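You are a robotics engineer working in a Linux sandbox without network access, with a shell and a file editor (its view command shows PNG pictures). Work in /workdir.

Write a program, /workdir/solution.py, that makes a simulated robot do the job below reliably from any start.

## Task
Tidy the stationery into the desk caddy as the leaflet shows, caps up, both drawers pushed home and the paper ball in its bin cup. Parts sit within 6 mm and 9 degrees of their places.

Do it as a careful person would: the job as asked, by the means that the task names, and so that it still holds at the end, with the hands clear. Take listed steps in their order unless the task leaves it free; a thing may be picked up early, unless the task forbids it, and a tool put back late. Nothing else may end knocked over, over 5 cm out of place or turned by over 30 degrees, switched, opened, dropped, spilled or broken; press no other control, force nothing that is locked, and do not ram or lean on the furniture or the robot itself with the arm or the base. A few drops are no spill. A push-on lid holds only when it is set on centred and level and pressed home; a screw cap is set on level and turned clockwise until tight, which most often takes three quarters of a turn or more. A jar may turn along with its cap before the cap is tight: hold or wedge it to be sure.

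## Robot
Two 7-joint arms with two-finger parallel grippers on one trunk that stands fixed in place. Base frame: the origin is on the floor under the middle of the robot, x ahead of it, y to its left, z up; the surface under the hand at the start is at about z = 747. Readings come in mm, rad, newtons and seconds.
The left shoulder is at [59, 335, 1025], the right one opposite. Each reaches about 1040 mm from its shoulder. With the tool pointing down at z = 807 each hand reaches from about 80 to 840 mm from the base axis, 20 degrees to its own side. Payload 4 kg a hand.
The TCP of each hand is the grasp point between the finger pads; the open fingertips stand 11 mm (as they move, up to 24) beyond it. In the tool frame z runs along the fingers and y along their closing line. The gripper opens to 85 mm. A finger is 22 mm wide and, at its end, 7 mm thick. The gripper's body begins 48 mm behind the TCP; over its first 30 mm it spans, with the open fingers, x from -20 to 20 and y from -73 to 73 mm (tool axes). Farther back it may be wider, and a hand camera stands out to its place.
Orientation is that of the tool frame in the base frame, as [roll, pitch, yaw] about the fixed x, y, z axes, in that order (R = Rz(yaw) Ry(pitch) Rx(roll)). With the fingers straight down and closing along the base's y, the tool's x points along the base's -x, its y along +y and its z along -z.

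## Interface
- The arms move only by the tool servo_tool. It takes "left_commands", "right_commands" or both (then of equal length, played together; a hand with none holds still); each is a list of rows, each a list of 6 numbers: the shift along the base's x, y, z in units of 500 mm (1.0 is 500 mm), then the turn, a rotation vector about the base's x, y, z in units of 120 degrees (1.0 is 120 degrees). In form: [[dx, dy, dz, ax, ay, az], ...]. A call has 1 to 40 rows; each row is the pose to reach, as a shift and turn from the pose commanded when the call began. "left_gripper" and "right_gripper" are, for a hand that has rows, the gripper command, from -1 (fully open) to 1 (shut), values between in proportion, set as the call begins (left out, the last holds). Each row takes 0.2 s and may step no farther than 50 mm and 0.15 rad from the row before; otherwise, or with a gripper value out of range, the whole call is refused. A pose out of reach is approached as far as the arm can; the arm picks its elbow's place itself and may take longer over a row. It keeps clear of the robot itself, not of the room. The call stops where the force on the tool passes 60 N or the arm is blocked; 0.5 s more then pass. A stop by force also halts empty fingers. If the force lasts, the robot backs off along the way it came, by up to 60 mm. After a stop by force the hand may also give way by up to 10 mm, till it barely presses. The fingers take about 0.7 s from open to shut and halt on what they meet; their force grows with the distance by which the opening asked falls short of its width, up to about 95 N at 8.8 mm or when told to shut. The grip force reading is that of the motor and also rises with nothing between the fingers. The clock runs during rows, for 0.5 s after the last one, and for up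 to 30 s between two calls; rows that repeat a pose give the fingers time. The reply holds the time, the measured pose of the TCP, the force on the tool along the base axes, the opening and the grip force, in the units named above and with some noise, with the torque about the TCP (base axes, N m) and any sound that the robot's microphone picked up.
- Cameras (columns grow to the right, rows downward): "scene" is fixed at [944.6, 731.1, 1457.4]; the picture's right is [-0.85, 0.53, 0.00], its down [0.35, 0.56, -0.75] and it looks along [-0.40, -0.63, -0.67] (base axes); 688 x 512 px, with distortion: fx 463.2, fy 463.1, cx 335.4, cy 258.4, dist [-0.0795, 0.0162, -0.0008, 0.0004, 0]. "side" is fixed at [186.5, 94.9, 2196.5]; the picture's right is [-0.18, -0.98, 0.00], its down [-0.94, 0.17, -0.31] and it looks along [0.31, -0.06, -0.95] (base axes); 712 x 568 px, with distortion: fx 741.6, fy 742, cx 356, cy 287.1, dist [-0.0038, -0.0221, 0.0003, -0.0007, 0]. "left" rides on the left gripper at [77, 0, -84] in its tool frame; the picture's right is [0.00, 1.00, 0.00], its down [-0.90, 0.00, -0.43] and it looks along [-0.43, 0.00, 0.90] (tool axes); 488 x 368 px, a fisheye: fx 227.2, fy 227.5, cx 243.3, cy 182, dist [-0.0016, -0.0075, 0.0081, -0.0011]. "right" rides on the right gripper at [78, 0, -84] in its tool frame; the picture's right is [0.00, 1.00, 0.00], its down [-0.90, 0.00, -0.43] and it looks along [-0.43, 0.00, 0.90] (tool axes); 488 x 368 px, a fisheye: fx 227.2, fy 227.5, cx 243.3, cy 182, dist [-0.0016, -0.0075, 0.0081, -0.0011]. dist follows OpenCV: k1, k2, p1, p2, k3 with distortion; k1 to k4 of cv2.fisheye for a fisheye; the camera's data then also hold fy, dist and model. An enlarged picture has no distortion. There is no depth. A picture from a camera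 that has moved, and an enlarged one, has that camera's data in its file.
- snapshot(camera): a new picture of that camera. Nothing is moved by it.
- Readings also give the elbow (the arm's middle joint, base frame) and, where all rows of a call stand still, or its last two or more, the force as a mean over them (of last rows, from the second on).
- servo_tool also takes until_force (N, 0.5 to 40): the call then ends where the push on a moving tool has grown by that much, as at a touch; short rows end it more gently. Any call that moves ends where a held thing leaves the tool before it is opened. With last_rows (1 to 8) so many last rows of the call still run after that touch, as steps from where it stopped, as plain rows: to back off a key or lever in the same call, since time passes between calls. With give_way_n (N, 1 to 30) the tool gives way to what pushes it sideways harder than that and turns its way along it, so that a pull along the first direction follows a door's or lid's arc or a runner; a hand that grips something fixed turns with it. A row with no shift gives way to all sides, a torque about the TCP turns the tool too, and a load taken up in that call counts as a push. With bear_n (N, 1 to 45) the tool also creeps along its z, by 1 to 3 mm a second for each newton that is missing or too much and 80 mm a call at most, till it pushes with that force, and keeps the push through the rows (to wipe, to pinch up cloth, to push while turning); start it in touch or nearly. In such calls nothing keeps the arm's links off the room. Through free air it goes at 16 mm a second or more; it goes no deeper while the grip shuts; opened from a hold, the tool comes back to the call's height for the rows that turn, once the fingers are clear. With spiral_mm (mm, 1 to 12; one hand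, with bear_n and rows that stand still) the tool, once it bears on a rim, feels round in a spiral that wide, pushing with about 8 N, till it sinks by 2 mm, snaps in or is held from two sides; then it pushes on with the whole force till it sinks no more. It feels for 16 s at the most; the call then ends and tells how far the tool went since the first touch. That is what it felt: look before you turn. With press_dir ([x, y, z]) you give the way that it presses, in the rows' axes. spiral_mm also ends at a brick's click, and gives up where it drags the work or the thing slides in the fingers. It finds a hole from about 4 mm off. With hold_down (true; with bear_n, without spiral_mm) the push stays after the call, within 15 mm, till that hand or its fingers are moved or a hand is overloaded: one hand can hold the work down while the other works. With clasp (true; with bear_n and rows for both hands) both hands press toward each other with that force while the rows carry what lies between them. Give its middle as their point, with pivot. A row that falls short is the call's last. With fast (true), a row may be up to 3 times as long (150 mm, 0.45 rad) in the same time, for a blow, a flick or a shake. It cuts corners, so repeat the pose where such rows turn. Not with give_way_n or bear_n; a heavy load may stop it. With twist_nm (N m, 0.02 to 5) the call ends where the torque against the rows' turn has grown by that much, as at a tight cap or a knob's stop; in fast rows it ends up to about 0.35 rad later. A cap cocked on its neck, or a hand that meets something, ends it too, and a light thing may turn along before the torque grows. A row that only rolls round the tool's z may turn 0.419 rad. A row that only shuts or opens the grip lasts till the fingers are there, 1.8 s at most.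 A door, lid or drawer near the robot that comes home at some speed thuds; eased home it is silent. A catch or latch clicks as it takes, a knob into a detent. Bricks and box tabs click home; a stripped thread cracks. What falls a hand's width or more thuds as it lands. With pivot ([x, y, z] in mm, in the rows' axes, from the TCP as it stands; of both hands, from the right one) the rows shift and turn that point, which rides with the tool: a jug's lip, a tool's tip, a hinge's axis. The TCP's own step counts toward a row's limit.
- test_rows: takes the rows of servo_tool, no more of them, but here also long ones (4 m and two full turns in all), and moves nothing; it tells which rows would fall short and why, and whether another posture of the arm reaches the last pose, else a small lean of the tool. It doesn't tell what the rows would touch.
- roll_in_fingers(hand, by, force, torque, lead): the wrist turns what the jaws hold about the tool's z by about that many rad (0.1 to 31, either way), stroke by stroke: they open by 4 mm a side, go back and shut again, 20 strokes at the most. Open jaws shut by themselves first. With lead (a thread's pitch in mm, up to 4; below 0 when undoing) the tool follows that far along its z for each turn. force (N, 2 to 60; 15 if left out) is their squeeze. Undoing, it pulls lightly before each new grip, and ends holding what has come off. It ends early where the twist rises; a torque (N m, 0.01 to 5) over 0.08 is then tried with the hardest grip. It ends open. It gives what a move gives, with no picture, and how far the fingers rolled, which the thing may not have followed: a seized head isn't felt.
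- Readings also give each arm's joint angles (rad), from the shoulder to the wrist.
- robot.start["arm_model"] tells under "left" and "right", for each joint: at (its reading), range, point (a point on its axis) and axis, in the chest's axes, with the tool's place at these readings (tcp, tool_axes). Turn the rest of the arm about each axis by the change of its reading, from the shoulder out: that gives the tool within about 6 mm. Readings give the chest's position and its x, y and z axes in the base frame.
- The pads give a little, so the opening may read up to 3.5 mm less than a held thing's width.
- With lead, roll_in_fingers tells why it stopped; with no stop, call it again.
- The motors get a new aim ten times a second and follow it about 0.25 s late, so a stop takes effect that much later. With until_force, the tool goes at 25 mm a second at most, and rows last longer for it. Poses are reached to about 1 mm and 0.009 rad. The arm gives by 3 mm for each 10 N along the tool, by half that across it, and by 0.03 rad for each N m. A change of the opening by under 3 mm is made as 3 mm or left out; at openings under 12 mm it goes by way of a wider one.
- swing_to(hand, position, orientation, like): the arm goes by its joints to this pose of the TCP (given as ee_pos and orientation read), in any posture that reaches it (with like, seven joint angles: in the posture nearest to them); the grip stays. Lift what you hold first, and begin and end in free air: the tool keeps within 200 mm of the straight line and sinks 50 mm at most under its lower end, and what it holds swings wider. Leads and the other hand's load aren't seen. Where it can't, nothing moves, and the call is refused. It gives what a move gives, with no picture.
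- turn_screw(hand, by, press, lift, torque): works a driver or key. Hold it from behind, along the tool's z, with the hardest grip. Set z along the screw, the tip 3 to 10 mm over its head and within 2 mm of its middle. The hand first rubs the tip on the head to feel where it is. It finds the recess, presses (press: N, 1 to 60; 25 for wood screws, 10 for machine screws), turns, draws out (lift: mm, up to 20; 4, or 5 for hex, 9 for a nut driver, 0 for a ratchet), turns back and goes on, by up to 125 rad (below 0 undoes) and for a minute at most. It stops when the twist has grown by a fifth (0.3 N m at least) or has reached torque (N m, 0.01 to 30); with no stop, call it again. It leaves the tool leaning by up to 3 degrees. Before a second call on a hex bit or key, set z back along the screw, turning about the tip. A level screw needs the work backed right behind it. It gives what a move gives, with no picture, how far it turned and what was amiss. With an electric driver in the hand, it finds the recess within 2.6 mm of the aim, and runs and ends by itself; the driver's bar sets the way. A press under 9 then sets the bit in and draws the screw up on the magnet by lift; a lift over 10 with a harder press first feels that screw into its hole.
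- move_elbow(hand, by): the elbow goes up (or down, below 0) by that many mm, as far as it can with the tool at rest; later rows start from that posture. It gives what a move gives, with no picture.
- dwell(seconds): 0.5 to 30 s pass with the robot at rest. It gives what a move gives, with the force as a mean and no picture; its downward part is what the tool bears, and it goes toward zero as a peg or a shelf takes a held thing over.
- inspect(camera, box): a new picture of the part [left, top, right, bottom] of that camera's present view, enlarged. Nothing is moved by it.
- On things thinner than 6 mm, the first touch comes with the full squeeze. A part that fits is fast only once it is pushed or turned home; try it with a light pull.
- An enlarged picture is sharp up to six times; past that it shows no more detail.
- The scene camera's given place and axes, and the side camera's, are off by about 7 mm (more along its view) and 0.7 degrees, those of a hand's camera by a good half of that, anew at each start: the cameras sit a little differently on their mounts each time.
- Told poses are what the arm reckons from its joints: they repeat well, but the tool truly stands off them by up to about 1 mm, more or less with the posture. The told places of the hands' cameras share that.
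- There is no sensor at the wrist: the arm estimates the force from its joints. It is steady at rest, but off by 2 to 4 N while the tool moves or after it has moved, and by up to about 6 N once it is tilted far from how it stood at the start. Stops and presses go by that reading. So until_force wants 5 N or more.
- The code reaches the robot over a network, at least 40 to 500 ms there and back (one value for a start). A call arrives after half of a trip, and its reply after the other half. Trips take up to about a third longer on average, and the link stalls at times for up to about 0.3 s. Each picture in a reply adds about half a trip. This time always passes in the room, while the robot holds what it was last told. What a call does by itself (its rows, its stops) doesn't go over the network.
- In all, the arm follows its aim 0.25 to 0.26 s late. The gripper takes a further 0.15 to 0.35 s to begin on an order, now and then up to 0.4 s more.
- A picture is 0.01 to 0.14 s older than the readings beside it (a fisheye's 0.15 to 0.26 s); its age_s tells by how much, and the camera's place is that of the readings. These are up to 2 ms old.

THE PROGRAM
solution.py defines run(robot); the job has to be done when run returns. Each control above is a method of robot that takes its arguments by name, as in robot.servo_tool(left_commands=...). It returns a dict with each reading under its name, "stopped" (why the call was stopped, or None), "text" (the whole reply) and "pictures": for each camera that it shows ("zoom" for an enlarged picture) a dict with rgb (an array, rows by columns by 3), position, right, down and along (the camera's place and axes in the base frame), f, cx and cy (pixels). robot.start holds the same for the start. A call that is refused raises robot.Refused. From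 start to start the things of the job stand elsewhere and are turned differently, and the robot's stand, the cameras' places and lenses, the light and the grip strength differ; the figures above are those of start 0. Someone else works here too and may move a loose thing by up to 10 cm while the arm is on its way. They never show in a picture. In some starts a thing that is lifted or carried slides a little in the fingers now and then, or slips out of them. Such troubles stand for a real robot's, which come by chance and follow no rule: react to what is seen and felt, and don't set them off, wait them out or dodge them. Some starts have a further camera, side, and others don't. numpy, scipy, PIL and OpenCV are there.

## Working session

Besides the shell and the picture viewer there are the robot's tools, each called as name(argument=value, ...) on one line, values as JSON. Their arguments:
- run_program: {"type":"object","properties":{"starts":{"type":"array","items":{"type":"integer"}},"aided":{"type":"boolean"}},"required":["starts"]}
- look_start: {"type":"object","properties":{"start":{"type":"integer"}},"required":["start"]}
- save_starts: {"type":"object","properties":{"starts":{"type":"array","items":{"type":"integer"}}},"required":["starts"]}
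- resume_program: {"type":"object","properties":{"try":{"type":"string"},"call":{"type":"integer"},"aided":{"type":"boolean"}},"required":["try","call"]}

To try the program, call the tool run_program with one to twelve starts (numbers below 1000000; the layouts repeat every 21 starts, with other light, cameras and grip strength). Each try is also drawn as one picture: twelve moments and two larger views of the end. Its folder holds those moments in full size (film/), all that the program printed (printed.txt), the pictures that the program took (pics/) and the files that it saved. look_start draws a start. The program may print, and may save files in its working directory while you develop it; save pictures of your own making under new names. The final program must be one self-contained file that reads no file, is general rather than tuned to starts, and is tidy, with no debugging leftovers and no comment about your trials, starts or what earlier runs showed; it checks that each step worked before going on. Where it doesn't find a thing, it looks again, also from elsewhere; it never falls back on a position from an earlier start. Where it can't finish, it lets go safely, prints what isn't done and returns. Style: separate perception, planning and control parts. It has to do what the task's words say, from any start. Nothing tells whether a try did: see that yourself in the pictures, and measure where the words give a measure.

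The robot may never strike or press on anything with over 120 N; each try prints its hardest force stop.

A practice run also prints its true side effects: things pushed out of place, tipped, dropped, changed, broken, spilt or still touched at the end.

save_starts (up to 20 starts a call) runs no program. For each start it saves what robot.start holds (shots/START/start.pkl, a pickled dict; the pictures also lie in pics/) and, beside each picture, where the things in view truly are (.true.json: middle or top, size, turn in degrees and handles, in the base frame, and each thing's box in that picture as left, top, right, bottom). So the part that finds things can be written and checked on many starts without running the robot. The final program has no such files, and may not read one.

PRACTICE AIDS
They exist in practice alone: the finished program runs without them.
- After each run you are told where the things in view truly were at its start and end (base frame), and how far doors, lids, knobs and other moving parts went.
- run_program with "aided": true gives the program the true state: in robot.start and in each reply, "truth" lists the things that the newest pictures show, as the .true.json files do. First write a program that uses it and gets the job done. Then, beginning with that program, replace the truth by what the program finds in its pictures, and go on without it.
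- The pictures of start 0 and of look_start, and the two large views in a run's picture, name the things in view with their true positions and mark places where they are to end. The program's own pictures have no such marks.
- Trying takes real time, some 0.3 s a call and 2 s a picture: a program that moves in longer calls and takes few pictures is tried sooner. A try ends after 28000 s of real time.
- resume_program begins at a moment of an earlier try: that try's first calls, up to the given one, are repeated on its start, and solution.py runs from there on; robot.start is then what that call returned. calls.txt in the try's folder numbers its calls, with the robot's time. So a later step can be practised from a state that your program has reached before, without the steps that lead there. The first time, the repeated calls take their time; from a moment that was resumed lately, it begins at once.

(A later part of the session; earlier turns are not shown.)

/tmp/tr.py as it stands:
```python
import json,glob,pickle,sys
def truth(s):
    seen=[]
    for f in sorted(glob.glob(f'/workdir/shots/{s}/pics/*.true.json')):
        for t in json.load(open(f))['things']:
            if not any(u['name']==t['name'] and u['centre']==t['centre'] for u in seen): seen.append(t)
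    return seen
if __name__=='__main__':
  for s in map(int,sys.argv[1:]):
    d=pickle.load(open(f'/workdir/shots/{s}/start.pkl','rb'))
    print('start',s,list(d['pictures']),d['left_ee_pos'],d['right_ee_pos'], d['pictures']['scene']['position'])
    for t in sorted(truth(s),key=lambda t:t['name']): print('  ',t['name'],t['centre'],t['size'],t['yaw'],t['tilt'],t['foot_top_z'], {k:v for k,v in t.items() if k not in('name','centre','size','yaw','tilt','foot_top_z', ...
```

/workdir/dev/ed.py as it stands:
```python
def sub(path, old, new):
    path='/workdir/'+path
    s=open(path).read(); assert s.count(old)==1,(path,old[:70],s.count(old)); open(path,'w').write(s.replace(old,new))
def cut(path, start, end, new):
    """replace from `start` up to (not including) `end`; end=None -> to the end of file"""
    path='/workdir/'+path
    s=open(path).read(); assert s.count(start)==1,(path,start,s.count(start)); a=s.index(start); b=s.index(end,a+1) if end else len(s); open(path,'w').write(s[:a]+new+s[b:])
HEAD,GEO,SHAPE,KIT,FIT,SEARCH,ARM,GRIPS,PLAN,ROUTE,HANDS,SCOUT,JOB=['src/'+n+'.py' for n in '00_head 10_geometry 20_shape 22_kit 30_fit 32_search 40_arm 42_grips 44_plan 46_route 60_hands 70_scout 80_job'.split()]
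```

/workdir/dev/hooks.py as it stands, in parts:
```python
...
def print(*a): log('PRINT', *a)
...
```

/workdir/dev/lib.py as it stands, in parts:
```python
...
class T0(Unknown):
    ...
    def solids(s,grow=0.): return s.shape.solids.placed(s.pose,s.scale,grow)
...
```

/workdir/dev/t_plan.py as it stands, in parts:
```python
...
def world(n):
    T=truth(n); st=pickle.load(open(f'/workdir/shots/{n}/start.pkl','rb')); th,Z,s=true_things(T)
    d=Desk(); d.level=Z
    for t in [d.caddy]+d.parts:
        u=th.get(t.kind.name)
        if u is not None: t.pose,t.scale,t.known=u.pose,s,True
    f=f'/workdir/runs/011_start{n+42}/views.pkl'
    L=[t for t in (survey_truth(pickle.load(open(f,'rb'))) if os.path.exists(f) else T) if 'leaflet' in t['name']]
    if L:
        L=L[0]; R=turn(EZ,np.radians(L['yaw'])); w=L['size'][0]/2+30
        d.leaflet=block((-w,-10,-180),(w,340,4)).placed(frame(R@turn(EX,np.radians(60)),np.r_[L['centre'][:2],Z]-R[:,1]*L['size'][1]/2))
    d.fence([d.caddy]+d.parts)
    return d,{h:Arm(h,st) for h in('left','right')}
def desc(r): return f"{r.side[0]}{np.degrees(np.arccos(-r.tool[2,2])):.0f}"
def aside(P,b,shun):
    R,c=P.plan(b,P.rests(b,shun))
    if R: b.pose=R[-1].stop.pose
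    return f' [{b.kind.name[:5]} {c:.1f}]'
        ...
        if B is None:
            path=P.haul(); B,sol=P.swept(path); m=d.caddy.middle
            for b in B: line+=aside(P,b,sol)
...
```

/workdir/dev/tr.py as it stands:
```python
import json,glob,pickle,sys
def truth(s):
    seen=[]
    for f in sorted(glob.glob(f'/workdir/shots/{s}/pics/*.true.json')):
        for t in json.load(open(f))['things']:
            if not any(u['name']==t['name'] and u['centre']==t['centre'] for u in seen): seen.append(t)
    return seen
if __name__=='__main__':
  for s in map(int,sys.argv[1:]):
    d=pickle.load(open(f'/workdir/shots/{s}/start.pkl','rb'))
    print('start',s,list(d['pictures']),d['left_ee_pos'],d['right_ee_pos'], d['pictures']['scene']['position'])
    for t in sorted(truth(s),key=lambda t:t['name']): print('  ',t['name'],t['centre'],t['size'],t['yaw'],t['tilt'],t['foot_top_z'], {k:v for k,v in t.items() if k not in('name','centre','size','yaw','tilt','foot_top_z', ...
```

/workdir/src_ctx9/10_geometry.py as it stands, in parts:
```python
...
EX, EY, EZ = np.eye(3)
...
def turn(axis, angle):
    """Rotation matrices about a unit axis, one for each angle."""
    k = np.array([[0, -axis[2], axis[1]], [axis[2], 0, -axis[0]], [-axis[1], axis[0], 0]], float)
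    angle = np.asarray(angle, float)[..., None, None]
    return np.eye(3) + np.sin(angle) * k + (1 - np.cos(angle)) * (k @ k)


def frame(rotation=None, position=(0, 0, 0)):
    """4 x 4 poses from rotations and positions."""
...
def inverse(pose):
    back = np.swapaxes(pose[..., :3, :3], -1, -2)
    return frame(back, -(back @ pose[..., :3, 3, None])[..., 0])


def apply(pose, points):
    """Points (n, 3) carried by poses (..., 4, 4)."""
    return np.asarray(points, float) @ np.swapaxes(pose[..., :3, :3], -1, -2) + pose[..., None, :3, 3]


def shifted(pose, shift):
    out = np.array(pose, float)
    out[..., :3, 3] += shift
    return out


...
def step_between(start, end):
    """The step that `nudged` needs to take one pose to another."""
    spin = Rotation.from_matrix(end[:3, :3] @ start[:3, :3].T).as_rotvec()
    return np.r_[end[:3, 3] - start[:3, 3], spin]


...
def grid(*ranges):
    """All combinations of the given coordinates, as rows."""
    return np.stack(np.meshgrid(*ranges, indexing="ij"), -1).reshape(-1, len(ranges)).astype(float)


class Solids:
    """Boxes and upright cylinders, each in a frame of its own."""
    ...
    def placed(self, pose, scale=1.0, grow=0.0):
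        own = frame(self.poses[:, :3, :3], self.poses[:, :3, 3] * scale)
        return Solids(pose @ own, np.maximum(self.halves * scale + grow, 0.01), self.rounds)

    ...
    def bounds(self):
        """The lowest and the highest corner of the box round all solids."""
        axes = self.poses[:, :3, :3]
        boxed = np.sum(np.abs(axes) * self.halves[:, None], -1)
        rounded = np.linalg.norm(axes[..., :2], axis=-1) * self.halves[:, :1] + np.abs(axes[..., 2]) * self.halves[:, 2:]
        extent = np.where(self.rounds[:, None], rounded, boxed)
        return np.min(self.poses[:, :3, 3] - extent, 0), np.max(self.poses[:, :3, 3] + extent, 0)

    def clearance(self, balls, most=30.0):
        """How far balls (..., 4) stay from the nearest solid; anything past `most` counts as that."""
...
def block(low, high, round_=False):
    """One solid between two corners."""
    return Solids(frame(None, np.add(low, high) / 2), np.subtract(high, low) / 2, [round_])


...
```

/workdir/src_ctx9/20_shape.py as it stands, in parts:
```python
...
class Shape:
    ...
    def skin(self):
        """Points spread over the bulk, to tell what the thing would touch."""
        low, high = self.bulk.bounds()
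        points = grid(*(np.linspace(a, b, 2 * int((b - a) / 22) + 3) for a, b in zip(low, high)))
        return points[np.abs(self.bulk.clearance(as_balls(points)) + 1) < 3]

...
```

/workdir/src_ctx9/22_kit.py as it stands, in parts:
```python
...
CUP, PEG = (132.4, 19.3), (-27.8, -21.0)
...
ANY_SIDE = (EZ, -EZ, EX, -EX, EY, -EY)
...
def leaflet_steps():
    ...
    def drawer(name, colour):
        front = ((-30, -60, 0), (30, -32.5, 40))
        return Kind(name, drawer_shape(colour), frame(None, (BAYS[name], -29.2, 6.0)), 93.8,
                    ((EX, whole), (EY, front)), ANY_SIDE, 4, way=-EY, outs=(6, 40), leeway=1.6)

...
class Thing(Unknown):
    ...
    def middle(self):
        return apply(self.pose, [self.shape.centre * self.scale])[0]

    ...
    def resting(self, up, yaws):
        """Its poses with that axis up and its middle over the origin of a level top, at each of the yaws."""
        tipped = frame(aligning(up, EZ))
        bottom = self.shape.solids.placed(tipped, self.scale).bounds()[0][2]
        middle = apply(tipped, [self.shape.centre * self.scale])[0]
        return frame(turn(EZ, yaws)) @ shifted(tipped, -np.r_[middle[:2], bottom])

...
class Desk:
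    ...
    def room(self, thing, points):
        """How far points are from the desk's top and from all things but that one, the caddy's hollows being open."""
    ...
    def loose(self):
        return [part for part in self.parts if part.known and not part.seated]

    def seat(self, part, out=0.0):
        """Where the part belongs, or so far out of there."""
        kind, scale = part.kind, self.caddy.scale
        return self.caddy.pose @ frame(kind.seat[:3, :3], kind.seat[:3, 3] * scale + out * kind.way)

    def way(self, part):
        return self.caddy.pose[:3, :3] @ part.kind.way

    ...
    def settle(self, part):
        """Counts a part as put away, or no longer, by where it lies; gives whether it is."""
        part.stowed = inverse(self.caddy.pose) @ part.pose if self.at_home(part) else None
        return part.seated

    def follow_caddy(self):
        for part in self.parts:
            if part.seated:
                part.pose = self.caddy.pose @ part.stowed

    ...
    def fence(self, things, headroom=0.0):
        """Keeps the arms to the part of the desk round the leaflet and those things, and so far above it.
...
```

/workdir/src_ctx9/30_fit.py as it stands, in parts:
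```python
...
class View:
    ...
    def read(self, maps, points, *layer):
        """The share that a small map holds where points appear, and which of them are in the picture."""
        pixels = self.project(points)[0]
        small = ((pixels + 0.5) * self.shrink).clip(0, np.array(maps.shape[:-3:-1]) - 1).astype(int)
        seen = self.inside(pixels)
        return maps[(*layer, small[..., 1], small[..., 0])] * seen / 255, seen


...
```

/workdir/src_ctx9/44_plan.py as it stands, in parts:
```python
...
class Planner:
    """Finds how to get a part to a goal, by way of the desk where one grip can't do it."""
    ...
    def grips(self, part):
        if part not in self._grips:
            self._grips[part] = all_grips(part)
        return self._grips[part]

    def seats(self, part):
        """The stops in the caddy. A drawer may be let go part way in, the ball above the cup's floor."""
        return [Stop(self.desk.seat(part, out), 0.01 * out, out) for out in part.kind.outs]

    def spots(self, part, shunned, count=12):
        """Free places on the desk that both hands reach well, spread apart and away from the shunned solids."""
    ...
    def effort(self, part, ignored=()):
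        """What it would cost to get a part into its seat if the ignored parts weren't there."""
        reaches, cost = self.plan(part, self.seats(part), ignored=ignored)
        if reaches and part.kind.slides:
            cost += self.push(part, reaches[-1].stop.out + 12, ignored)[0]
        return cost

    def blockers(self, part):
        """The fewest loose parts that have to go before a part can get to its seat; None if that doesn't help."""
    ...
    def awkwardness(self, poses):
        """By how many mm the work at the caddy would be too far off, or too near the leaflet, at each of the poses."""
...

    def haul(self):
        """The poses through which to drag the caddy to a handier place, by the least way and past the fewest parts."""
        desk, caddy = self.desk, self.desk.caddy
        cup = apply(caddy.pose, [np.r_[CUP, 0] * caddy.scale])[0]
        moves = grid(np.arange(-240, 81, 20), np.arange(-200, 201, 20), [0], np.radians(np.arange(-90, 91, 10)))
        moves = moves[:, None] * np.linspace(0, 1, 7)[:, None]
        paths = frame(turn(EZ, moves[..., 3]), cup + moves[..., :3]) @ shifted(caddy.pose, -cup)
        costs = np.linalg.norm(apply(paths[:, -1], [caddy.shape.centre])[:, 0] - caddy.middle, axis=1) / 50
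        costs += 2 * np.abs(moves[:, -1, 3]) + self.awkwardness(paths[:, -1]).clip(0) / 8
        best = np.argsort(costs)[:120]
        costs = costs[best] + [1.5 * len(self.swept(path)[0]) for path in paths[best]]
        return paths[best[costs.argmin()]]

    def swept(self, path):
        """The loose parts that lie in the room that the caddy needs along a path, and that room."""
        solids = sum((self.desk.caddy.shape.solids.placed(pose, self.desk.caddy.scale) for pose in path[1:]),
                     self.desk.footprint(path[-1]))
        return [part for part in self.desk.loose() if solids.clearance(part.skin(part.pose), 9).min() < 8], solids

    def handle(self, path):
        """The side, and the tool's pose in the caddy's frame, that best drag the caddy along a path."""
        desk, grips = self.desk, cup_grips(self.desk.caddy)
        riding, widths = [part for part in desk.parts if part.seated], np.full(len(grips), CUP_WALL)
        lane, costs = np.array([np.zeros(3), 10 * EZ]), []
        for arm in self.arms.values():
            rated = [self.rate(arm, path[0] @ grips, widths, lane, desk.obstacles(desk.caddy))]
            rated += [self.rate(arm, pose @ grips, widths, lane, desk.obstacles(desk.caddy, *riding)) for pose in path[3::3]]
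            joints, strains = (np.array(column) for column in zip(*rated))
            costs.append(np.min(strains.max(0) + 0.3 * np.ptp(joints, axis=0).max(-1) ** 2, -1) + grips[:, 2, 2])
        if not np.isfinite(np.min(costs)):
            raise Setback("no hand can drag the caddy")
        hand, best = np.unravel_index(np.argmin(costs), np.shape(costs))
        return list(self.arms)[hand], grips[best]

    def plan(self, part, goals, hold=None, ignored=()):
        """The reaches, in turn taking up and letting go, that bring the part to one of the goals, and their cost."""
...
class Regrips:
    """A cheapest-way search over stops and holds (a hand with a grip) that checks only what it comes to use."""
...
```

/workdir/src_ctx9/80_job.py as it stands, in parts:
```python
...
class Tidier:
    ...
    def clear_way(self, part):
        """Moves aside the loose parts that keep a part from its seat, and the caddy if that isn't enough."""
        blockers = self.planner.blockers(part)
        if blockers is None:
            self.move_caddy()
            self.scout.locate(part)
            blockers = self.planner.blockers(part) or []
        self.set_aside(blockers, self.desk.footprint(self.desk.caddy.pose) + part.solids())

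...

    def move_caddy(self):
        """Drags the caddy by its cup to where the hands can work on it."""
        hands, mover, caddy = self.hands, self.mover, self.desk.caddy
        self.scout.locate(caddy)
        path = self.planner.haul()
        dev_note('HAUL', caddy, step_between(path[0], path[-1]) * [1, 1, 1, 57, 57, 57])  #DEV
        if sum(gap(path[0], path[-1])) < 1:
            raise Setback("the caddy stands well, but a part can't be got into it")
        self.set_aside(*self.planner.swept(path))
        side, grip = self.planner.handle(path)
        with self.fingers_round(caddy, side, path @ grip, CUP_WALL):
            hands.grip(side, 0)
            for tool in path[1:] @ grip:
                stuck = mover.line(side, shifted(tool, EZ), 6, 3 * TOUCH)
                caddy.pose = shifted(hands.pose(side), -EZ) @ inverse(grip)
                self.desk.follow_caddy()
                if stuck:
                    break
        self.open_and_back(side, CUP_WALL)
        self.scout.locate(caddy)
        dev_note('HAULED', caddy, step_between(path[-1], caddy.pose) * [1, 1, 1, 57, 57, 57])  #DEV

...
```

```bash
cd /workdir && cat > dev/t_trap.py <<'EOF'
import sys
args=sys.argv[1:]; sys.argv=sys.argv[:1]
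exec(open('/workdir/dev/t_plan.py').read().split("if __name__")[0])
rng=np.random.default_rng(int(args[0])); bad=0; N=int(args[1]); fixed=0
for k in range(N):
    n=int(rng.choice([0,1,3,4,5,6,7,8,9,10,11,12])); d,arms=world(n); P=Planner(arms,d)
    i=int(rng.integers(12)); p=d.parts[i]; p.known=True; p.scale=d.caddy.scale
    for q in d.parts[:i]: q.known=True; q.scale=p.scale; q.pose=d.seat(q); d.settle(q)
    up=p.kind.ups[int(rng.integers(len(p.kind.ups)))]
    yaw0=np.arctan2(d.caddy.pose[1,0],d.caddy.pose[0,0]); a=rng.uniform(0,2*np.pi)
    yaw=yaw0+(np.pi/2*rng.integers(4) if rng.random()<.6 else rng.uniform(0,6.3))
    rest=p.resting(up,np.array([yaw]))[0]; c=np.r_[d.caddy.middle[:2],d.level]
    for r in np.arange(330,30,-1.0):
        pose=shifted(rest,c+r*np.array([np.cos(a),np.sin(a),0]))
        if d.solids(p,*d.loose()).clearance(p.skin(pose)).min()<0.5 and r<300: break
        p.pose=pose
    for q in d.loose():
        if q is not p and q.solids().clearance(p.skin(p.pose)).min()<1: q.known=False
    if d.leaflet.clearance(p.skin(p.pose)).min()<3: continue
    t0=time.time(); B=P.blockers(p)
    line=f'{n} {p.kind.name} up {up} at {apply(inverse(d.caddy.pose),[p.middle])[0].round()} {"TRAPPED" if B is None else len(B)}'
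    if B is None:
        bad+=1
        if P.haul.__code__.co_argcount>1:
            try:
                path=P.haul(p); S,sol=P.swept(path); m=d.caddy.middle
                for b in S: line+=aside(P,b,sol)
                side,g=P.handle(path); d.caddy.pose=path[-1]; d.follow_caddy()
                B=P.blockers(p); fixed+=B is not None
                line+=f' HAUL {(d.caddy.middle-m)[:2].round()} {np.degrees(step_between(path[0],path[-1])[5]):.0f} -> {"TRAPPED" if B is None else len(B)}'
            except Setback as s: line+=' '+str(s)
        print(line,f'({time.time()-t0:.0f}s)',flush=True)
print('trapped',bad,'of',N,'fixed',fixed)
EOF
head -20 dev/lib.py; (OMP_NUM_THREADS=1 timeout 500 python3 dev/t_trap.py 1 40 > /tmp/a1 2>&1 &  OMP_NUM_THREADS=1 timeout 500 python3 dev/t_trap.py 2 40 > /tmp/a2 2>&1; wait); cat /tmp/a1 /tmp/a2
```

```text
import sys,glob,pickle,os,time
sys.path.insert(0,'/workdir/dev')
_parts=sorted(glob.glob('/workdir/src/*.py'))
for _p in _parts: exec(compile(open(_p).read(),_p,'exec'))
np.set_printoptions(precision=2,suppress=True,linewidth=170)
def draw(view,things,others=Solids(),k=1,gain=True):
    im=view.image[:,:,::-1].copy()
    if gain: im=255*(im/np.percentile(im,99.5)).clip(0,1)**0.7
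    im=cv2.resize(im.astype(np.uint8),None,fx=k,fy=k,interpolation=cv2.INTER_CUBIC)
    for t in things:
        m=Match(t,view,sum((u.solids(1.0) for u in things if u is not t),others),3)
        if not len(m.points): continue
        near=(m.strength*np.exp(-0.5*(m.offsets/np.maximum(1,.45*m.fineness)[:,None])**2)).max(1)
        for p,n in zip(m.pixels,near): cv2.circle(im,tuple(int(round(x*16)) for x in (p+.5)*k-.5),14,(0,255,0) if n>0.4 else (0,0,255),-1,cv2.LINE_AA,4)
    return im
def fitdims(build,x0,things,views,doubts,prior=2.0,rounds=(3,2,1.2,.8,.5,.5),free=None):
    """alternate pose fits and Gauss-Newton on the shape's dimensions (dict name->value)"""
    x=dict(x0); names=[n for n in x if free is None or n in free]
    cols={};count=len(names)
    for u,d in doubts.items(): cols[u]=slice(count,count+d.shape[1]); count+=d.shape[1]
Traceback (most recent call last):
  File "/workdir/dev/t_trap.py", line 6, in <module>
    n=int(rng.choice([0,1,3,4,5,6,7,8,9,10,11,12])); d,arms=world(n); P=Planner(arms,d)
                                                            ~~~~~^^^
  File "<string>", line 14, in world
  File "/workdir/src/22_kit.py", line 428, in fence
    middles, board = np.array([thing.middle for thing in things]), self.leaflet.poses[0]
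                                                                   ~~~~~~~~~~~~~~~~~~^^^
IndexError: index 0 is out of bounds for axis 0 with size 0
Traceback (most recent call last):
  File "/workdir/dev/t_trap.py", line 6, in <module>
    n=int(rng.choice([0,1,3,4,5,6,7,8,9,10,11,12])); d,arms=world(n); P=Planner(arms,d)
                                                            ~~~~~^^^
  File "<string>", line 14, in world
  File "/workdir/src/22_kit.py", line 428, in fence
    middles, board = np.array([thing.middle for thing in things]), self.leaflet.poses[0]
                                                                   ~~~~~~~~~~~~~~~~~~^^^
IndexError: index 0 is out of bounds for axis 0 with size 0
```

```bash
cd /workdir && python3 - <<'EOF'
s=open('dev/t_plan.py').read()
s=s.replace("    d.fence([d.caddy]+d.parts)\n    return d,","    else: d.leaflet=block((0,0,0),(1,1,1)).placed(frame(turn(EZ,-np.pi/2),(1500,300,0)))\n    d.fence([d.caddy]+[p for p in d.parts if p.known])\n    return d,")
open('dev/t_plan.py','w').write(s)
EOF
(OMP_NUM_THREADS=1 timeout 550 python3 dev/t_trap.py 1 40 > /tmp/a1 2>&1 &  OMP_NUM_THREADS=1 timeout 550 python3 dev/t_trap.py 2 40 > /tmp/a2 2>&1; wait); cat /tmp/a1 /tmp/a2
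```

```text
6 paste stick up [0. 1. 0.] at [118. -67.  12.] TRAPPED (1s)
4 memo block up [0. 1. 0.] at [-114. -106.   17.] TRAPPED (1s)
10 grey drawer up [-0. -0. -1.] at [-111.  114.   18.] TRAPPED (0s)
3 correction fluid up [0. 1. 0.] at [134.  76.  11.] TRAPPED (1s)
0 memo block up [0. 1. 0.] at [124. 110.  16.] TRAPPED (1s)
8 black drawer up [1. 0. 0.] at [ 88. -94.  28.] TRAPPED (0s)
4 punch up [-0. -1. -0.] at [-110.   11.   27.] TRAPPED (1s)
10 staple box up [0. 1. 0.] at [197.  42.  28.] TRAPPED (1s)
10 green marker up [0. 1. 0.] at [  5. -87.   9.] TRAPPED (2s)
trapped 9 of 40 fixed 0
9 memo block up [0. 1. 0.] at [-78. 116.  17.] TRAPPED (1s)
11 green marker up [0. 1. 0.] at [ 18. -85.   9.] TRAPPED (3s)
8 memo block up [-0. -1. -0.] at [-98. 116.  18.] TRAPPED (1s)
10 paste stick up [0. 0. 1.] at [193.  14.  49.] TRAPPED (2s)
7 stapler up [-0. -1. -0.] at [128.  94.  10.] TRAPPED (1s)
10 grey drawer up [-1. -0. -0.] at [-31.  90.  28.] TRAPPED (0s)
10 stapler up [0. 0. 1.] at [149.  75.  15.] TRAPPED (1s)
5 paper ball up [0. 0. 1.] at [ 56. -89.  16.] TRAPPED (0s)
10 green marker up [0. 1. 0.] at [141. -90.   9.] TRAPPED (1s)
trapped 9 of 40 fixed 0
```

```bash
cd /workdir && python3 - <<'EOF'
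exec(open('/workdir/dev/ed.py').read())
cut(PLAN,"    def haul(self):","    def handle(self, path):",'''    def haul(self, part):
        """The poses through which to drag the caddy to a handy place clear of a part, by a short and free way."""
        desk, caddy = self.desk, self.desk.caddy
        cup = apply(caddy.pose, [np.r_[CUP, 0] * caddy.scale])[0]
        moves = grid(np.arange(-240, 81, 20), np.arange(-200, 201, 20), [0], np.radians(np.arange(-90, 91, 10)))
        moves = moves[:, None] * np.linspace(0, 1, 7)[:, None]
        paths = frame(turn(EZ, moves[..., 3]), cup + moves[..., :3]) @ shifted(caddy.pose, -cup)
        costs = np.linalg.norm(apply(paths[:, -1], [caddy.shape.centre])[:, 0] - caddy.middle, axis=1) / 50
        costs += 2 * np.abs(moves[:, -1, 3]) + self.awkwardness(paths[:, -1]).clip(0) / 8
        if part.solids().bounds()[0][2] < desk.level + 3:
            costs += (60 - self.berth(part, paths[:, -1])) / 12
        best = np.argsort(costs)[:120]
        swept = [self.swept(path)[0] for path in paths[best]]
        costs = costs[best] + [1.5 * len(parts) + 3 * (part in parts) for parts in swept]
        return paths[best[costs.argmin()]]

    def berth(self, part, poses):
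        """How far the caddy would stay from a part at each of the poses, up to 60 mm."""
        caddy = self.desk.caddy
        return caddy.solids().clearance(part.skin(caddy.pose @ inverse(poses) @ part.pose), 60).min(-1)

    def swept(self, path):
        """The loose parts that lie in the room that the caddy needs along a path, and that room."""
        desk, footprint = self.desk, self.desk.footprint(path[-1])

        def in_the_way(part):
            berths = self.berth(part, path)
            return berths.min() < min(berths[0] - 0.5, 8) or footprint.clearance(part.skin(part.pose)).min() < 8

        solids = sum((desk.caddy.shape.solids.placed(pose, desk.caddy.scale) for pose in path[1:]), footprint)
        return list(filter(in_the_way, desk.loose())), solids

''')
sub(JOB,"            self.move_caddy()\n","            self.move_caddy(part)\n")
sub(JOB,'''    def move_caddy(self):
        """Drags the caddy by its cup to where the hands can work on it."""''','''    def move_caddy(self, part):
        """Drags the caddy by its cup to where the hands can work on it and get at a part."""''')
sub(JOB,"self.planner.haul()","self.planner.haul(part)")
sub('dev/t_plan.py',"P.haul()","P.haul(p)")
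EOF
(OMP_NUM_THREADS=1 timeout 550 python3 dev/t_trap.py 1 40 > /tmp/a1 2>&1 &  OMP_NUM_THREADS=1 /usr/bin/time -v timeout 550 python3 dev/t_trap.py 2 40 > /tmp/a2 2>&1; wait); cat /tmp/a1; grep -v "^\s" /tmp/a2; grep Maximum /tmp/a2
```

```text
6 paste stick up [0. 1. 0.] at [118. -67.  12.] TRAPPED [paper 0.6] HAUL [-60. -20.] 0 -> 0 (3s)
4 memo block up [0. 1. 0.] at [-114. -106.   17.] TRAPPED HAUL [-31. -44.] 20 -> TRAPPED (2s)
10 grey drawer up [-0. -0. -1.] at [-111.  114.   18.] TRAPPED HAUL [30. 53.] -10 -> TRAPPED (1s)
3 correction fluid up [0. 1. 0.] at [134.  76.  11.] TRAPPED HAUL [-60.  40.] 0 -> 0 (1s)
0 memo block up [0. 1. 0.] at [124. 110.  16.] TRAPPED HAUL [-60. -20.] 0 -> TRAPPED (2s)
8 black drawer up [1. 0. 0.] at [ 88. -94.  28.] TRAPPED [paper 1.2] HAUL [-80.  20.] 0 -> 0 (3s)
4 punch up [-0. -1. -0.] at [-110.   11.   27.] TRAPPED HAUL [-20. -40.] 0 -> 0 (2s)
10 staple box up [0. 1. 0.] at [197.  42.  28.] TRAPPED HAUL [-60. -20.] 0 -> 0 (2s)
10 green marker up [0. 1. 0.] at [  5. -87.   9.] TRAPPED HAUL [-40.  40.] 0 -> 0 (2s)
trapped 9 of 40 fixed 6
bash: line 451: /usr/bin/time: No such file or directory
```

```bash
cd /workdir && cat src/42_grips.py && cat > /tmp/t1.py <<'EOF'
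import sys
sys.argv=sys.argv[:1]
exec(open('/workdir/dev/t_plan.py').read().split("if __name__")[0])
for n in (0,4,10):
  for i in range(12):
    d,arms=world(n); P=Planner(arms,d); p=d.parts[i]; p.known=True; p.scale=d.caddy.scale
    for q in d.parts[:i]: q.known=True; q.scale=p.scale; q.pose=d.seat(q); d.settle(q)
    spot=P.spots(p,Solids())[0][0]; line=f'{n} {p.kind.name}: '
    for up in p.kind.ups:
        p.pose=shifted(p.resting(up,np.array([0.4]))[0],spot); line+=f' {P.effort(p):.1f}'
    print(line,flush=True)
EOF
OMP_NUM_THREADS=1 timeout 550 python3 /tmp/t1.py
```

```text
GAP = 5.0          # between a pad and the part while the fingers come and go
BACK_OFF = 55.0    # of the open hand along its fingers, before and after a grip
CUP_WALL = 12.0    # the room between the pads that the cup's curved wall needs


@dataclass
class Grips:
    """Ways to hold a part: the tool's poses in the part's frame, the widths held and what each costs."""
    tools: np.ndarray
    widths: np.ndarray
    costs: np.ndarray
    floors: np.ndarray    # how far the fingers have to stay above the desk

    def __add__(self, other):
        return Grips(*(np.r_[own, more] for own, more in zip(vars(self).values(), vars(other).values())))


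def pinch_grips(part, axis, low, high):
    """Tool pose, width and cost of each sound grip that closes along an axis on the part between two corners."""
    solids, centre = part.shape.bulk.placed(np.eye(4), part.scale), part.shape.centre * part.scale
    corners = np.array(solids.bounds())
    low, high = np.maximum(corners[0], np.multiply(low, part.scale)), np.minimum(corners[1], np.multiply(high, part.scale))
    points = grid(*([0] if along else np.linspace(a + 0.4, b - 0.4, int((b - a) / 1.6) + 2)
                    for a, b, along in zip(low, high, axis)))
    first, last = low @ axis, high @ axis
    enter, leave = np.clip(solids.spans(points + first * axis, points + last * axis), 0, 1) * (last - first) + first
    near, far = np.where(enter < leave, enter, np.inf).min(0), np.where(enter < leave, leave, -np.inf).max(0)
    points, near, far = points[near < far], near[near < far], far[near < far]
    for forward in turn(axis, np.radians(np.arange(0, 360, 15))) @ np.roll(axis, 1):
        side = np.cross(axis, forward)
        u, v = points @ side, points @ forward
        moving = np.abs(forward) > 0.1
        limit = np.where(forward > 0, corners[1], -corners[0])[moving] - 2.0 - 11 * np.abs(side[moving])
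        count = int(max(np.ptp(u) - 14, 0) / 9) // 2 * 2 + 1
        for across in (u.min() + u.max()) / 2 + np.linspace(-1, 1, count) * (count > 1) * (np.ptp(u) / 2 - 6):
            strip = np.abs(u - across) < 11
            deepest = np.min((limit - across * (side * np.sign(forward))[moving]) / np.abs(forward[moving]))
            for tip in np.unique(np.minimum(v[strip].min() + np.array([11, 16, 24, 36]), deepest)):
                under = strip & (v < tip) & (v > tip - 37)
                if under.sum() < 8:
                    continue
                left, right = near[under].min(), far[under].max()
                touch = points[under & (near < left + 0.4) & (far > right - 0.4)]
                if len(touch) < 10 or not 8 < right - left < 66:
                    continue
                bearing = touch.mean(0)
                spread = np.sqrt(np.sum(np.var(touch, 0)))
                lever = np.linalg.norm(np.cross(centre - bearing, axis))
                margin = min(tip - bearing @ forward, 13 - abs(bearing @ side - across))
                cost = (1.5 + 0.05 * lever) / spread + 0.25 * max(6 - margin, 0)
                position = across * side + (tip - fingertip(right - left)) * forward + (left + right) / 2 * axis
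                yield frame(np.c_[side, axis, forward], position), right - left, cost


def all_grips(part):
    """The grips on a part with which nothing but the pads touches it, with the camera on either side."""
    found = [grip for axis, box in part.kind.pinches for grip in pinch_grips(part, axis, *box) if grip[2] < 1.8]
    tools, widths, costs = (np.array(column) for column in zip(*found))
    tools, widths, costs = np.r_[tools, tools @ frame(turn(EZ, np.pi))], np.tile(widths, 2), np.tile(costs, 2)
    solids = part.shape.bulk.placed(np.eye(4), part.scale)
    free = np.all([solids.clearance(carried(tools, hand_balls(widths + extra)), 2) > 0.9 for extra in (3, 2 * GAP)], (0, 2))
    return Grips(tools[free], widths[free], costs[free], np.full(free.sum(), 0.8))


def pushes(drawer):
    """Tool poses, in a drawer's frame, at which the shut fingers just touch the end of its knob."""
    solids = drawer.shape.solids.placed(np.eye(4), drawer.scale)
    choices = grid(np.arange(0, 360, 30), (0, 15, 22, 30, 45, 60), np.arange(0, 360, 30), (16, 27))
    choices = choices[(choices[:, 1] > 0) | (choices[:, 0] == 0)]
    axes = Rotation.from_euler("ZYZ", choices[:, :3], degrees=True).as_matrix() @ turn(EX, np.pi)
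    pads = (choices[:, 3:] * EZ - 90 * EY) * drawer.scale
    tools = frame(axes, pads - (fingertip(0) - 6) * axes[:, :, 2])[axes[:, 1, 2] > -0.4]
    balls = hand_balls(0.0)
    for _ in range(8):
        clearances = solids.clearance(carried(tools, balls))
        tools = shifted(tools, clearances.min(-1)[:, None] * EY)
    touching = np.take_along_axis(carried(tools, balls), clearances.argmin(-1)[:, None, None], 1)[:, 0]
    on_knob = (np.abs(touching[:, 0]) < 4.5) & (touching[:, 1] < -51.5 * drawer.scale)
    return tools[(clearances.min(-1) < 0.2) & on_knob]


def cup_grips(caddy):
    """Tool poses, in the caddy's frame, that pinch the wall of its cup."""
    spin, lean, roll = np.radians(grid(np.arange(0, 360, 30), (-30, -15, 0, 15, 30), (0, 180))).T
    axes = turn(EZ, spin) @ turn(EY, lean) @ turn(EX, np.pi) @ turn(EZ, roll)
    return frame(axes, (np.r_[CUP, 94] + 40.3 * turn(EZ, spin)[:, :, 1]) * caddy.scale)
0 grey drawer:  1.7 inf 2.4 inf 6.2 1.9
0 black drawer:  1.4 inf 5.3 inf 4.8 1.8
0 staple box:  1.8 5.3 1.9 5.0 1.6 1.6
0 tape:  1.7 2.0
0 punch:  4.3 1.1 4.7 0.6 1.1 4.2
0 memo block:  2.3 6.3 3.0 5.7 inf inf
0 paste stick:  1.8 2.2
0 correction fluid:  1.0 1.4
0 stapler:  4.3 4.2 4.2 0.7 1.1
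0 paper ball:  2.1
0 orange marker:  1.4 1.1
0 green marker:  1.2 0.9
4 grey drawer:  1.5 inf 5.7 inf 5.2 1.9
4 black drawer:  inf inf inf inf inf inf
4 staple box:  1.2 5.4 4.8 5.3 1.6 1.6
4 tape:  1.3 1.8
4 punch:  4.8 1.0 4.8 0.8 4.9 4.9
4 memo block:  1.1 5.2 4.4 4.4 inf inf
4 paste stick:  1.4 1.9
4 correction fluid:  1.1 1.3
4 stapler:  4.4 4.4 4.5 0.6 2.1
4 paper ball:  1.9
4 orange marker:  1.9 1.1
4 green marker:  1.7 1.0
10 grey drawer:  1.7 inf 6.1 inf 6.3 5.5
10 black drawer:  3.5 inf 6.7 inf 6.3 6.3
10 staple box:  1.4 5.1 2.1 2.2 3.6 1.7
10 tape:  1.1 1.4
10 punch:  0.8 4.2 4.1 0.5 1.0 4.0
10 memo block:  0.6 4.8 4.0 4.0 inf inf
10 paste stick:  1.2 1.7
10 correction fluid:  0.8 1.3
10 stapler:  4.1 4.2 4.2 0.6 4.3
10 paper ball:  2.3
10 orange marker:  1.3 1.0
10 green marker:  1.3 1.0
```

```bash
cd /workdir && sed -n 1,50p src/40_arm.py && cat > /tmp/t2.py <<'EOF'
import sys
sys.argv=sys.argv[:1]
exec(open('/workdir/dev/t_plan.py').read().split("if __name__")[0])
calls=[0]; old=Regrips.cheapest; last=[None]
def ch(self,*a):
    calls[0]+=1; r=old(self,*a); last[0]=(self,r,a); return r
Regrips.cheapest=ch
for n in (0,10):
    d,arms=world(n); P=Planner(arms,d); p=d.parts[0]
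    spot=P.spots(p,Solids())[0][0]
    for up in p.kind.ups[1:4]:
      for yaw in (0.4,2.0,3.5,5):
        p.pose=shifted(p.resting(up,np.array([yaw]))[0],spot); calls[0]=0; t0=time.time()
        R,c=P.plan(p,P.seats(p)); s=last[0][0]
        print(n,up,yaw,round(c,1),calls[0],round(float(last[0][1][1]),1),'start finite',np.isfinite(s.costs[0]).sum(),len(P.grips(p).costs),len(s.stops),'>'.join(desc(r) for r in R or []),f'{time.time()-t0:.0f}s',p.pose[2,:3].round(1),flush=True)
EOF
OMP_NUM_THREADS=1 timeout 550 python3 /tmp/t2.py
```

```text
# ======================================================================================
# Planning
# ======================================================================================

def fingertip(width):
    """How far the fingertips stand beyond the TCP at an opening."""
    return 57.5 * np.sqrt(1 - ((np.asarray(width) / 2 - 5.7) / 57.5) ** 2) - 33.0


# Balls (x, y, z, radius) of a finger, from the middle of its pad's end, and of the hand, in the tool's frame.
FINGER = np.r_[as_balls(grid((-10.5, 10.5), (0.5, 7), [-0.5]), 0.5),
               as_balls(grid((-7.25, 0, 7.25), [3.75], np.arange(-3.75, -35, -7.5)), 3.75),
               as_balls(grid([0], [7.5], (-13, -23, -33)), 7), as_balls(grid((-6, 6), [12], [-44]), 11)]
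HAND = np.array([(0, 0, -69, 22), (0, -22, -90, 23), (0, 22, -90, 23), (-41, 0, -93, 21), (-41, 0, -112, 21),
                 (0, 0, -122, 42), (0, 0, -160, 42), (0, 0, -200, 44), (48, 0, -116, 20), (58, -26, -157, 33),
                 (58, 26, -157, 33), (0, 0, -250, 54), (78, 0, -99, 26), (0, 0, -309, 66)], float)
LOWEST = [0, 2, -2, -1]


def hand_balls(width):
    """Balls (..., n, 4) that cover a hand at the given openings, in the tool's frame."""
    width = np.minimum(width, 85.0)[..., None, None]
    pad = width / 2 * np.array([0, 1, 0, 0]) + fingertip(width) * np.array([0, 0, 1, 0])
    knuckle, hinge = pad + (0, 17, -53, 16), (0, 46, -79, 17) + width * np.array([0, 0.156, 0, 0])
    links = [knuckle + share * (hinge - knuckle) for share in (0, 0.33, 0.67, 1)]
    struts = [(1 - share) * (pad + (x, 9, -46, 9)) + share * np.array([x, 14, -58, 10])
              for x in (-11, 11) for share in (0, 0.5)]
    finger = np.concatenate([pad + FINGER, *links, *struts], -2)
    return np.concatenate([finger, finger * (1, -1, 1, 1), np.broadcast_to(HAND, width.shape[:-2] + HAND.shape)], -2)


class Arm:
    """Kinematics of one arm: a ball-jointed shoulder and wrist with an elbow between them."""

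    SWIVELS = np.radians([-40, -20, 0, 20, 40, 60])    # of the elbow, outward from straight up

    def __init__(self, side, start):
        model = start["arm_model"][side]
        chest = frame(np.array(start["chest axes"]).T, start["chest position"])
        self.side = side
        self.outward = 1 if side == "left" else -1
        self.low, self.high = np.array(model["range"]).T
        self.points = apply(chest, model["point"])
        self.axes = unit(np.array(model["axis"]) @ chest[:3, :3].T)
        tool_axes = Rotation.from_matrix(np.array(model["tool_axes"]).T).as_matrix()
        self.tool = chest @ frame(tool_axes, model["tcp"])
        self.tool, self.points, self.axes = self.forward(-np.array(model["at"]))
        self.signs = np.sign(self.axes[:, 1] + self.axes[:, 2])
        self.shoulder = self.points[1]
        self.upper, self.fore = np.diff(self.points[[1, 3, 5], 2])
0 [-0. -0. -1.] 0.4 inf 2 inf start finite 448 1254 339  0s [ 0.  0. -1.]
0 [-0. -0. -1.] 2.0 inf 2 inf start finite 594 1254 339  0s [ 0.  0. -1.]
0 [-0. -0. -1.] 3.5 inf 2 inf start finite 455 1254 339  0s [ 0.  0. -1.]
0 [-0. -0. -1.] 5 inf 2 inf start finite 558 1254 339  0s [ 0.  0. -1.]
0 [1. 0. 0.] 0.4 1.8 3 1.8 start finite 5 1254 3 r45>r45 0s [1. 0. 0.]
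0 [1. 0. 0.] 2.0 inf 2 inf start finite 0 1254 339  0s [1. 0. 0.]
0 [1. 0. 0.] 3.5 inf 2 inf start finite 0 1254 339  0s [1. 0. 0.]
0 [1. 0. 0.] 5 4.9 7 4.9 start finite 4 1254 339 l45>l45>l15>l15 0s [1. 0. 0.]
0 [-1. -0. -0.] 0.4 inf 2 inf start finite 0 1254 339  0s [-1.  0.  0.]
0 [-1. -0. -0.] 2.0 1.9 3 1.9 start finite 4 1254 3 l60>l30 0s [-1.  0.  0.]
0 [-1. -0. -0.] 3.5 2.2 3 2.2 start finite 8 1254 3 l45>l45 0s [-1.  0.  0.]
0 [-1. -0. -0.] 5 5.5 13 5.5 start finite 1 1254 339 r45>r45>r15>r15 0s [-1.  0.  0.]
10 [-0. -0. -1.] 0.4 inf 2 inf start finite 786 1405 291  0s [ 0.  0. -1.]
10 [-0. -0. -1.] 2.0 inf 2 inf start finite 764 1405 291  0s [ 0.  0. -1.]
10 [-0. -0. -1.] 3.5 inf 2 inf start finite 783 1405 291  0s [ 0.  0. -1.]
10 [-0. -0. -1.] 5 inf 2 inf start finite 728 1405 291  0s [ 0.  0. -1.]
10 [1. 0. 0.] 0.4 5.5 9 5.5 start finite 14 1405 291 r45>r45>r15>r15 0s [1. 0. 0.]
10 [1. 0. 0.] 2.0 inf 2 inf start finite 0 1405 291  0s [1. 0. 0.]
10 [1. 0. 0.] 3.5 inf 2 inf start finite 0 1405 291  0s [1. 0. 0.]
10 [1. 0. 0.] 5 5.5 7 5.5 start finite 3 1405 291 l45>l45>r15>r15 0s [1. 0. 0.]
10 [-1. -0. -0.] 0.4 inf 2 inf start finite 0 1405 291  0s [-1.  0.  0.]
10 [-1. -0. -0.] 2.0 5.1 6 5.1 start finite 3 1405 291 l45>l45>r15>r15 0s [-1.  0.  0.]
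10 [-1. -0. -0.] 3.5 1.9 3 1.9 start finite 19 1405 3 r60>r30 0s [-1.  0.  0.]
10 [-1. -0. -0.] 5 5.4 8 5.4 start finite 2 1405 291 r45>r45>r15>r15 0s [-1.  0.  0.]
```

```bash
cd /workdir && python3 - <<'EOF'
exec(open('/workdir/dev/ed.py').read())
sub(KIT,"((EX, whole), (EY, front)), ANY_SIDE, 4, way=-EY, outs=(6, 40), leeway=1.6)","((EX, whole), (EY, front), (EZ, whole)), (EZ, -EY, EX, -EX, -EZ), 4, way=-EY, outs=(6, 40), leeway=1.6)")
sub(GRIPS,"not 8 < right - left < 66:","not 8 < right - left < 78:")
sub(GRIPS,"+ 0.25 * max(6 - margin, 0)\n","+ 0.25 * max(6 - margin, 0) + 0.8 * (right - left > 66)\n")
EOF
cat > /tmp/t1.py <<'EOF'
import sys
ns=list(map(int,sys.argv[1:])); sys.argv=sys.argv[:1]
exec(open('/workdir/dev/t_plan.py').read().split("if __name__")[0])
for n in ns:
  for i in range(11):
    d,arms=world(n); P=Planner(arms,d); p=d.parts[i]; p.known=True; p.scale=d.caddy.scale
    for q in d.parts[:i]: q.known=True; q.scale=p.scale; q.pose=d.seat(q); d.settle(q)
    R,c=P.plan(p,P.seats(p)); t0=time.time()
    spot=P.spots(p,Solids())[0][1]; line=f'{n} {p.kind.name}: '+('>'.join(desc(r)+f'/{r.width:.0f}' for r in R) if R else '')+f' {len(P.grips(p).costs)} grips;'
    for up in p.kind.ups:
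        for yaw in (0.2,1.7,3.3,4.8):
            p.pose=shifted(p.resting(up,np.array([yaw]))[0],spot); line+=f' {P.effort(p):.0f}'
        line+=' |'
    print(line,f'{time.time()-t0:.0f}s',flush=True)
EOF
(OMP_NUM_THREADS=1 timeout 550 python3 /tmp/t1.py 0 7 > /tmp/a1 2>&1 &  OMP_NUM_THREADS=1 timeout 550 python3 /tmp/t1.py 10 12 > /tmp/a2 2>&1; wait); cat /tmp/a1 /tmp/a2
```

```text
0 grey drawer: l0/52>l0/52 2668 grips; 1 2 1 2 | 2 2 2 3 | 6 2 6 2 | 6 3 3 6 | 6 6 6 6 | 13s
0 black drawer: r15/52>r15/52 2668 grips; 1 2 1 1 | 2 2 2 2 | 6 2 6 2 | 6 2 2 4 | 5 6 5 6 | 13s
0 staple box: l15/51>l15/51 1128 grips; 2 2 2 2 | 5 5 5 5 | 2 2 5 2 | 5 2 2 2 | 2 2 2 2 | 2 2 2 2 | 4s
0 tape: l15/46>l15/46 80 grips; 2 2 2 2 | 2 2 1 1 | 1s
0 punch: r45/53>r45/53>l30/53>l30/53 2768 grips; 4 4 4 4 | 1 1 1 1 | 5 4 4 4 | 1 1 1 1 | 1 2 2 1 | 4 4 4 4 | 7s
0 memo block: l30/33>l30/33 2904 grips; 2 2 2 2 | 6 6 6 6 | 3 6 6 3 | 6 3 3 6 | 6 7 6 6 | 6 6 6 7 | 17s
0 paste stick: r30/24>r30/24 516 grips; 2 2 2 2 | 2 5 2 3 | 3s
0 correction fluid: l0/13>l0/13 276 grips; 1 1 1 1 | 1 1 1 1 | 1s
0 stapler: r45/20>r45/20>l30/20>l30/20 1788 grips; 4 4 4 4 | 4 4 5 4 | 4 4 4 4 | 1 1 1 1 | 1 1 1 1 | 5s
0 paper ball: r15/32>r15/32 104 grips; 2 2 2 2 | 1s
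0 orange marker: r0/16>r90/16 530 grips; 1 1 1 1 | 1 1 1 1 | 1s
7 grey drawer: l15/53>l15/53 2774 grips; 1 1 1 1 | 2 2 2 4 | 6 2 6 3 | 6 2 6 3 | 6 6 6 6 | 13s
7 black drawer: r15/53>r15/53 2774 grips; 1 1 1 1 | 2 2 2 4 | 6 2 6 3 | 6 2 6 3 | 6 6 6 6 | 13s
7 staple box: l0/52>l0/52 1136 grips; 1 1 1 1 | 5 5 5 5 | 3 5 5 2 | 5 2 3 3 | 2 2 2 2 | 2 2 2 2 | 6s
7 tape: l0/47>l0/47 76 grips; 1 1 1 1 | 2 2 1 1 | 1s
7 punch: l30/54>l60/54>l15/54>l15/54 2792 grips; 4 4 4 4 | 1 1 1 1 | 5 5 5 5 | 0 1 1 0 | 1 1 1 1 | 1 1 4 2 | 6s
7 memo block: r30/33>r30/33 2880 grips; 1 1 1 1 | 5 5 5 5 | 4 1 4 1 | 4 1 4 1 | 5 5 5 5 | 5 5 5 5 | 26s
7 paste stick: r30/24>r30/24 532 grips; 1 1 1 1 | 3 3 1 3 | 2s
7 correction fluid: l60/13>l60/13 308 grips; 1 1 1 1 | 1 1 1 1 | 1s
7 stapler: l45/20>l45/20>l15/20>l15/20 1876 grips; 4 4 4 4 | 4 4 4 4 | 4 4 4 4 | 1 1 1 1 | 1 1 1 1 | 8s
7 paper ball: r15/32>r15/32 104 grips; 2 2 2 2 | 1s
7 orange marker: r0/16>r90/16 548 grips; 1 1 1 1 | 1 1 1 1 | 1s
10 grey drawer: r15/20>r15/20 2913 grips; 2 2 2 2 | 6 4 5 6 | 6 6 6 6 | 6 6 3 3 | 7 8 7 7 | 14s
10 black drawer: r30/56>r30/56 2913 grips; 3 3 4 6 | 6 4 6 7 | 7 8 7 7 | 7 7 3 4 | 9 11 8 8 | 14s
10 staple box: l45/33>l45/33 1320 grips; 1 2 1 2 | 5 5 5 5 | 1 2 4 2 | 4 2 1 2 | 2 3 2 2 | 2 2 2 3 | 4s
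10 tape: r15/49>r15/49 112 grips; 1 1 1 1 | 1 2 1 1 | 1s
10 punch: l15/57>l75/57 2912 grips; 1 1 1 1 | 4 4 1 1 | 4 4 5 4 | 1 0 0 1 | 1 1 1 1 | 4 4 4 4 | 6s
10 memo block: r45/35>r45/35 3144 grips; 1 1 1 1 | 5 5 5 5 | 3 4 4 1 | 4 1 3 3 | 5 5 5 5 | 5 5 5 5 | 16s
10 paste stick: r30/25>r30/25 564 grips; 1 1 1 1 | 2 2 1 1 | 2s
10 correction fluid: l30/14>l30/14 380 grips; 1 1 1 1 | 1 2 1 1 | 1s
10 stapler: l30/21>l60/21>r0/21>r0/21 1996 grips; 3 4 4 2 | 4 4 4 4 | 4 4 4 4 | 1 1 1 1 | 4 4 2 2 | 7s
10 paper ball: r30/34>r30/34 120 grips; 2 2 2 2 | 1s
10 orange marker: r60/17>r30/17 588 grips; 1 2 2 1 | 1 1 1 1 | 1s
12 grey drawer: l0/56>l0/56 2913 grips; 1 1 1 1 | 2 5 2 5 | 6 6 3 3 | 6 4 7 3 | 6 6 6 6 | 16s
12 black drawer: r0/56>r0/56 2913 grips; 1 1 1 1 | 2 5 2 5 | 3 2 6 3 | 6 6 4 4 | 6 6 6 6 | 12s
12 staple box: l0/56>l0/56 1352 grips; 1 1 1 1 | 5 5 5 5 | 1 4 4 1 | 4 1 1 4 | 1 5 2 2 | 1 2 1 5 | 6s
12 tape: l15/50>l15/50 124 grips; 1 1 1 1 | 2 3 2 2 | 1s
12 punch: l0/58>l90/58>l15/36>l15/36 2928 grips; 4 2 4 4 | 1 1 2 1 | 5 5 5 5 | 1 0 0 0 | 4 1 1 1 | 4 1 3 3 | 8s
12 memo block: l30/36>l30/36 3168 grips; 1 1 1 1 | 5 5 5 5 | 4 1 3 2 | 3 2 4 1 | 5 5 5 5 | 5 5 5 5 | 25s
12 paste stick: l45/26>l45/26 572 grips; 1 1 1 1 | 1 1 1 4 | 2s
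12 correction fluid: l0/14>l0/14 384 grips; 1 1 1 1 | 1 1 2 2 | 1s
12 stapler: l15/22>l75/22>l15/22>l15/22 2012 grips; 4 4 4 4 | 5 4 4 4 | 4 4 4 4 | 1 0 0 1 | 1 1 3 1 | 5s
12 paper ball: r15/34>r15/34 136 grips; 2 2 2 2 | 1s
12 orange marker: l60/17>l30/17 588 grips; 1 1 1 2 | 1 1 1 1 | 1s
```

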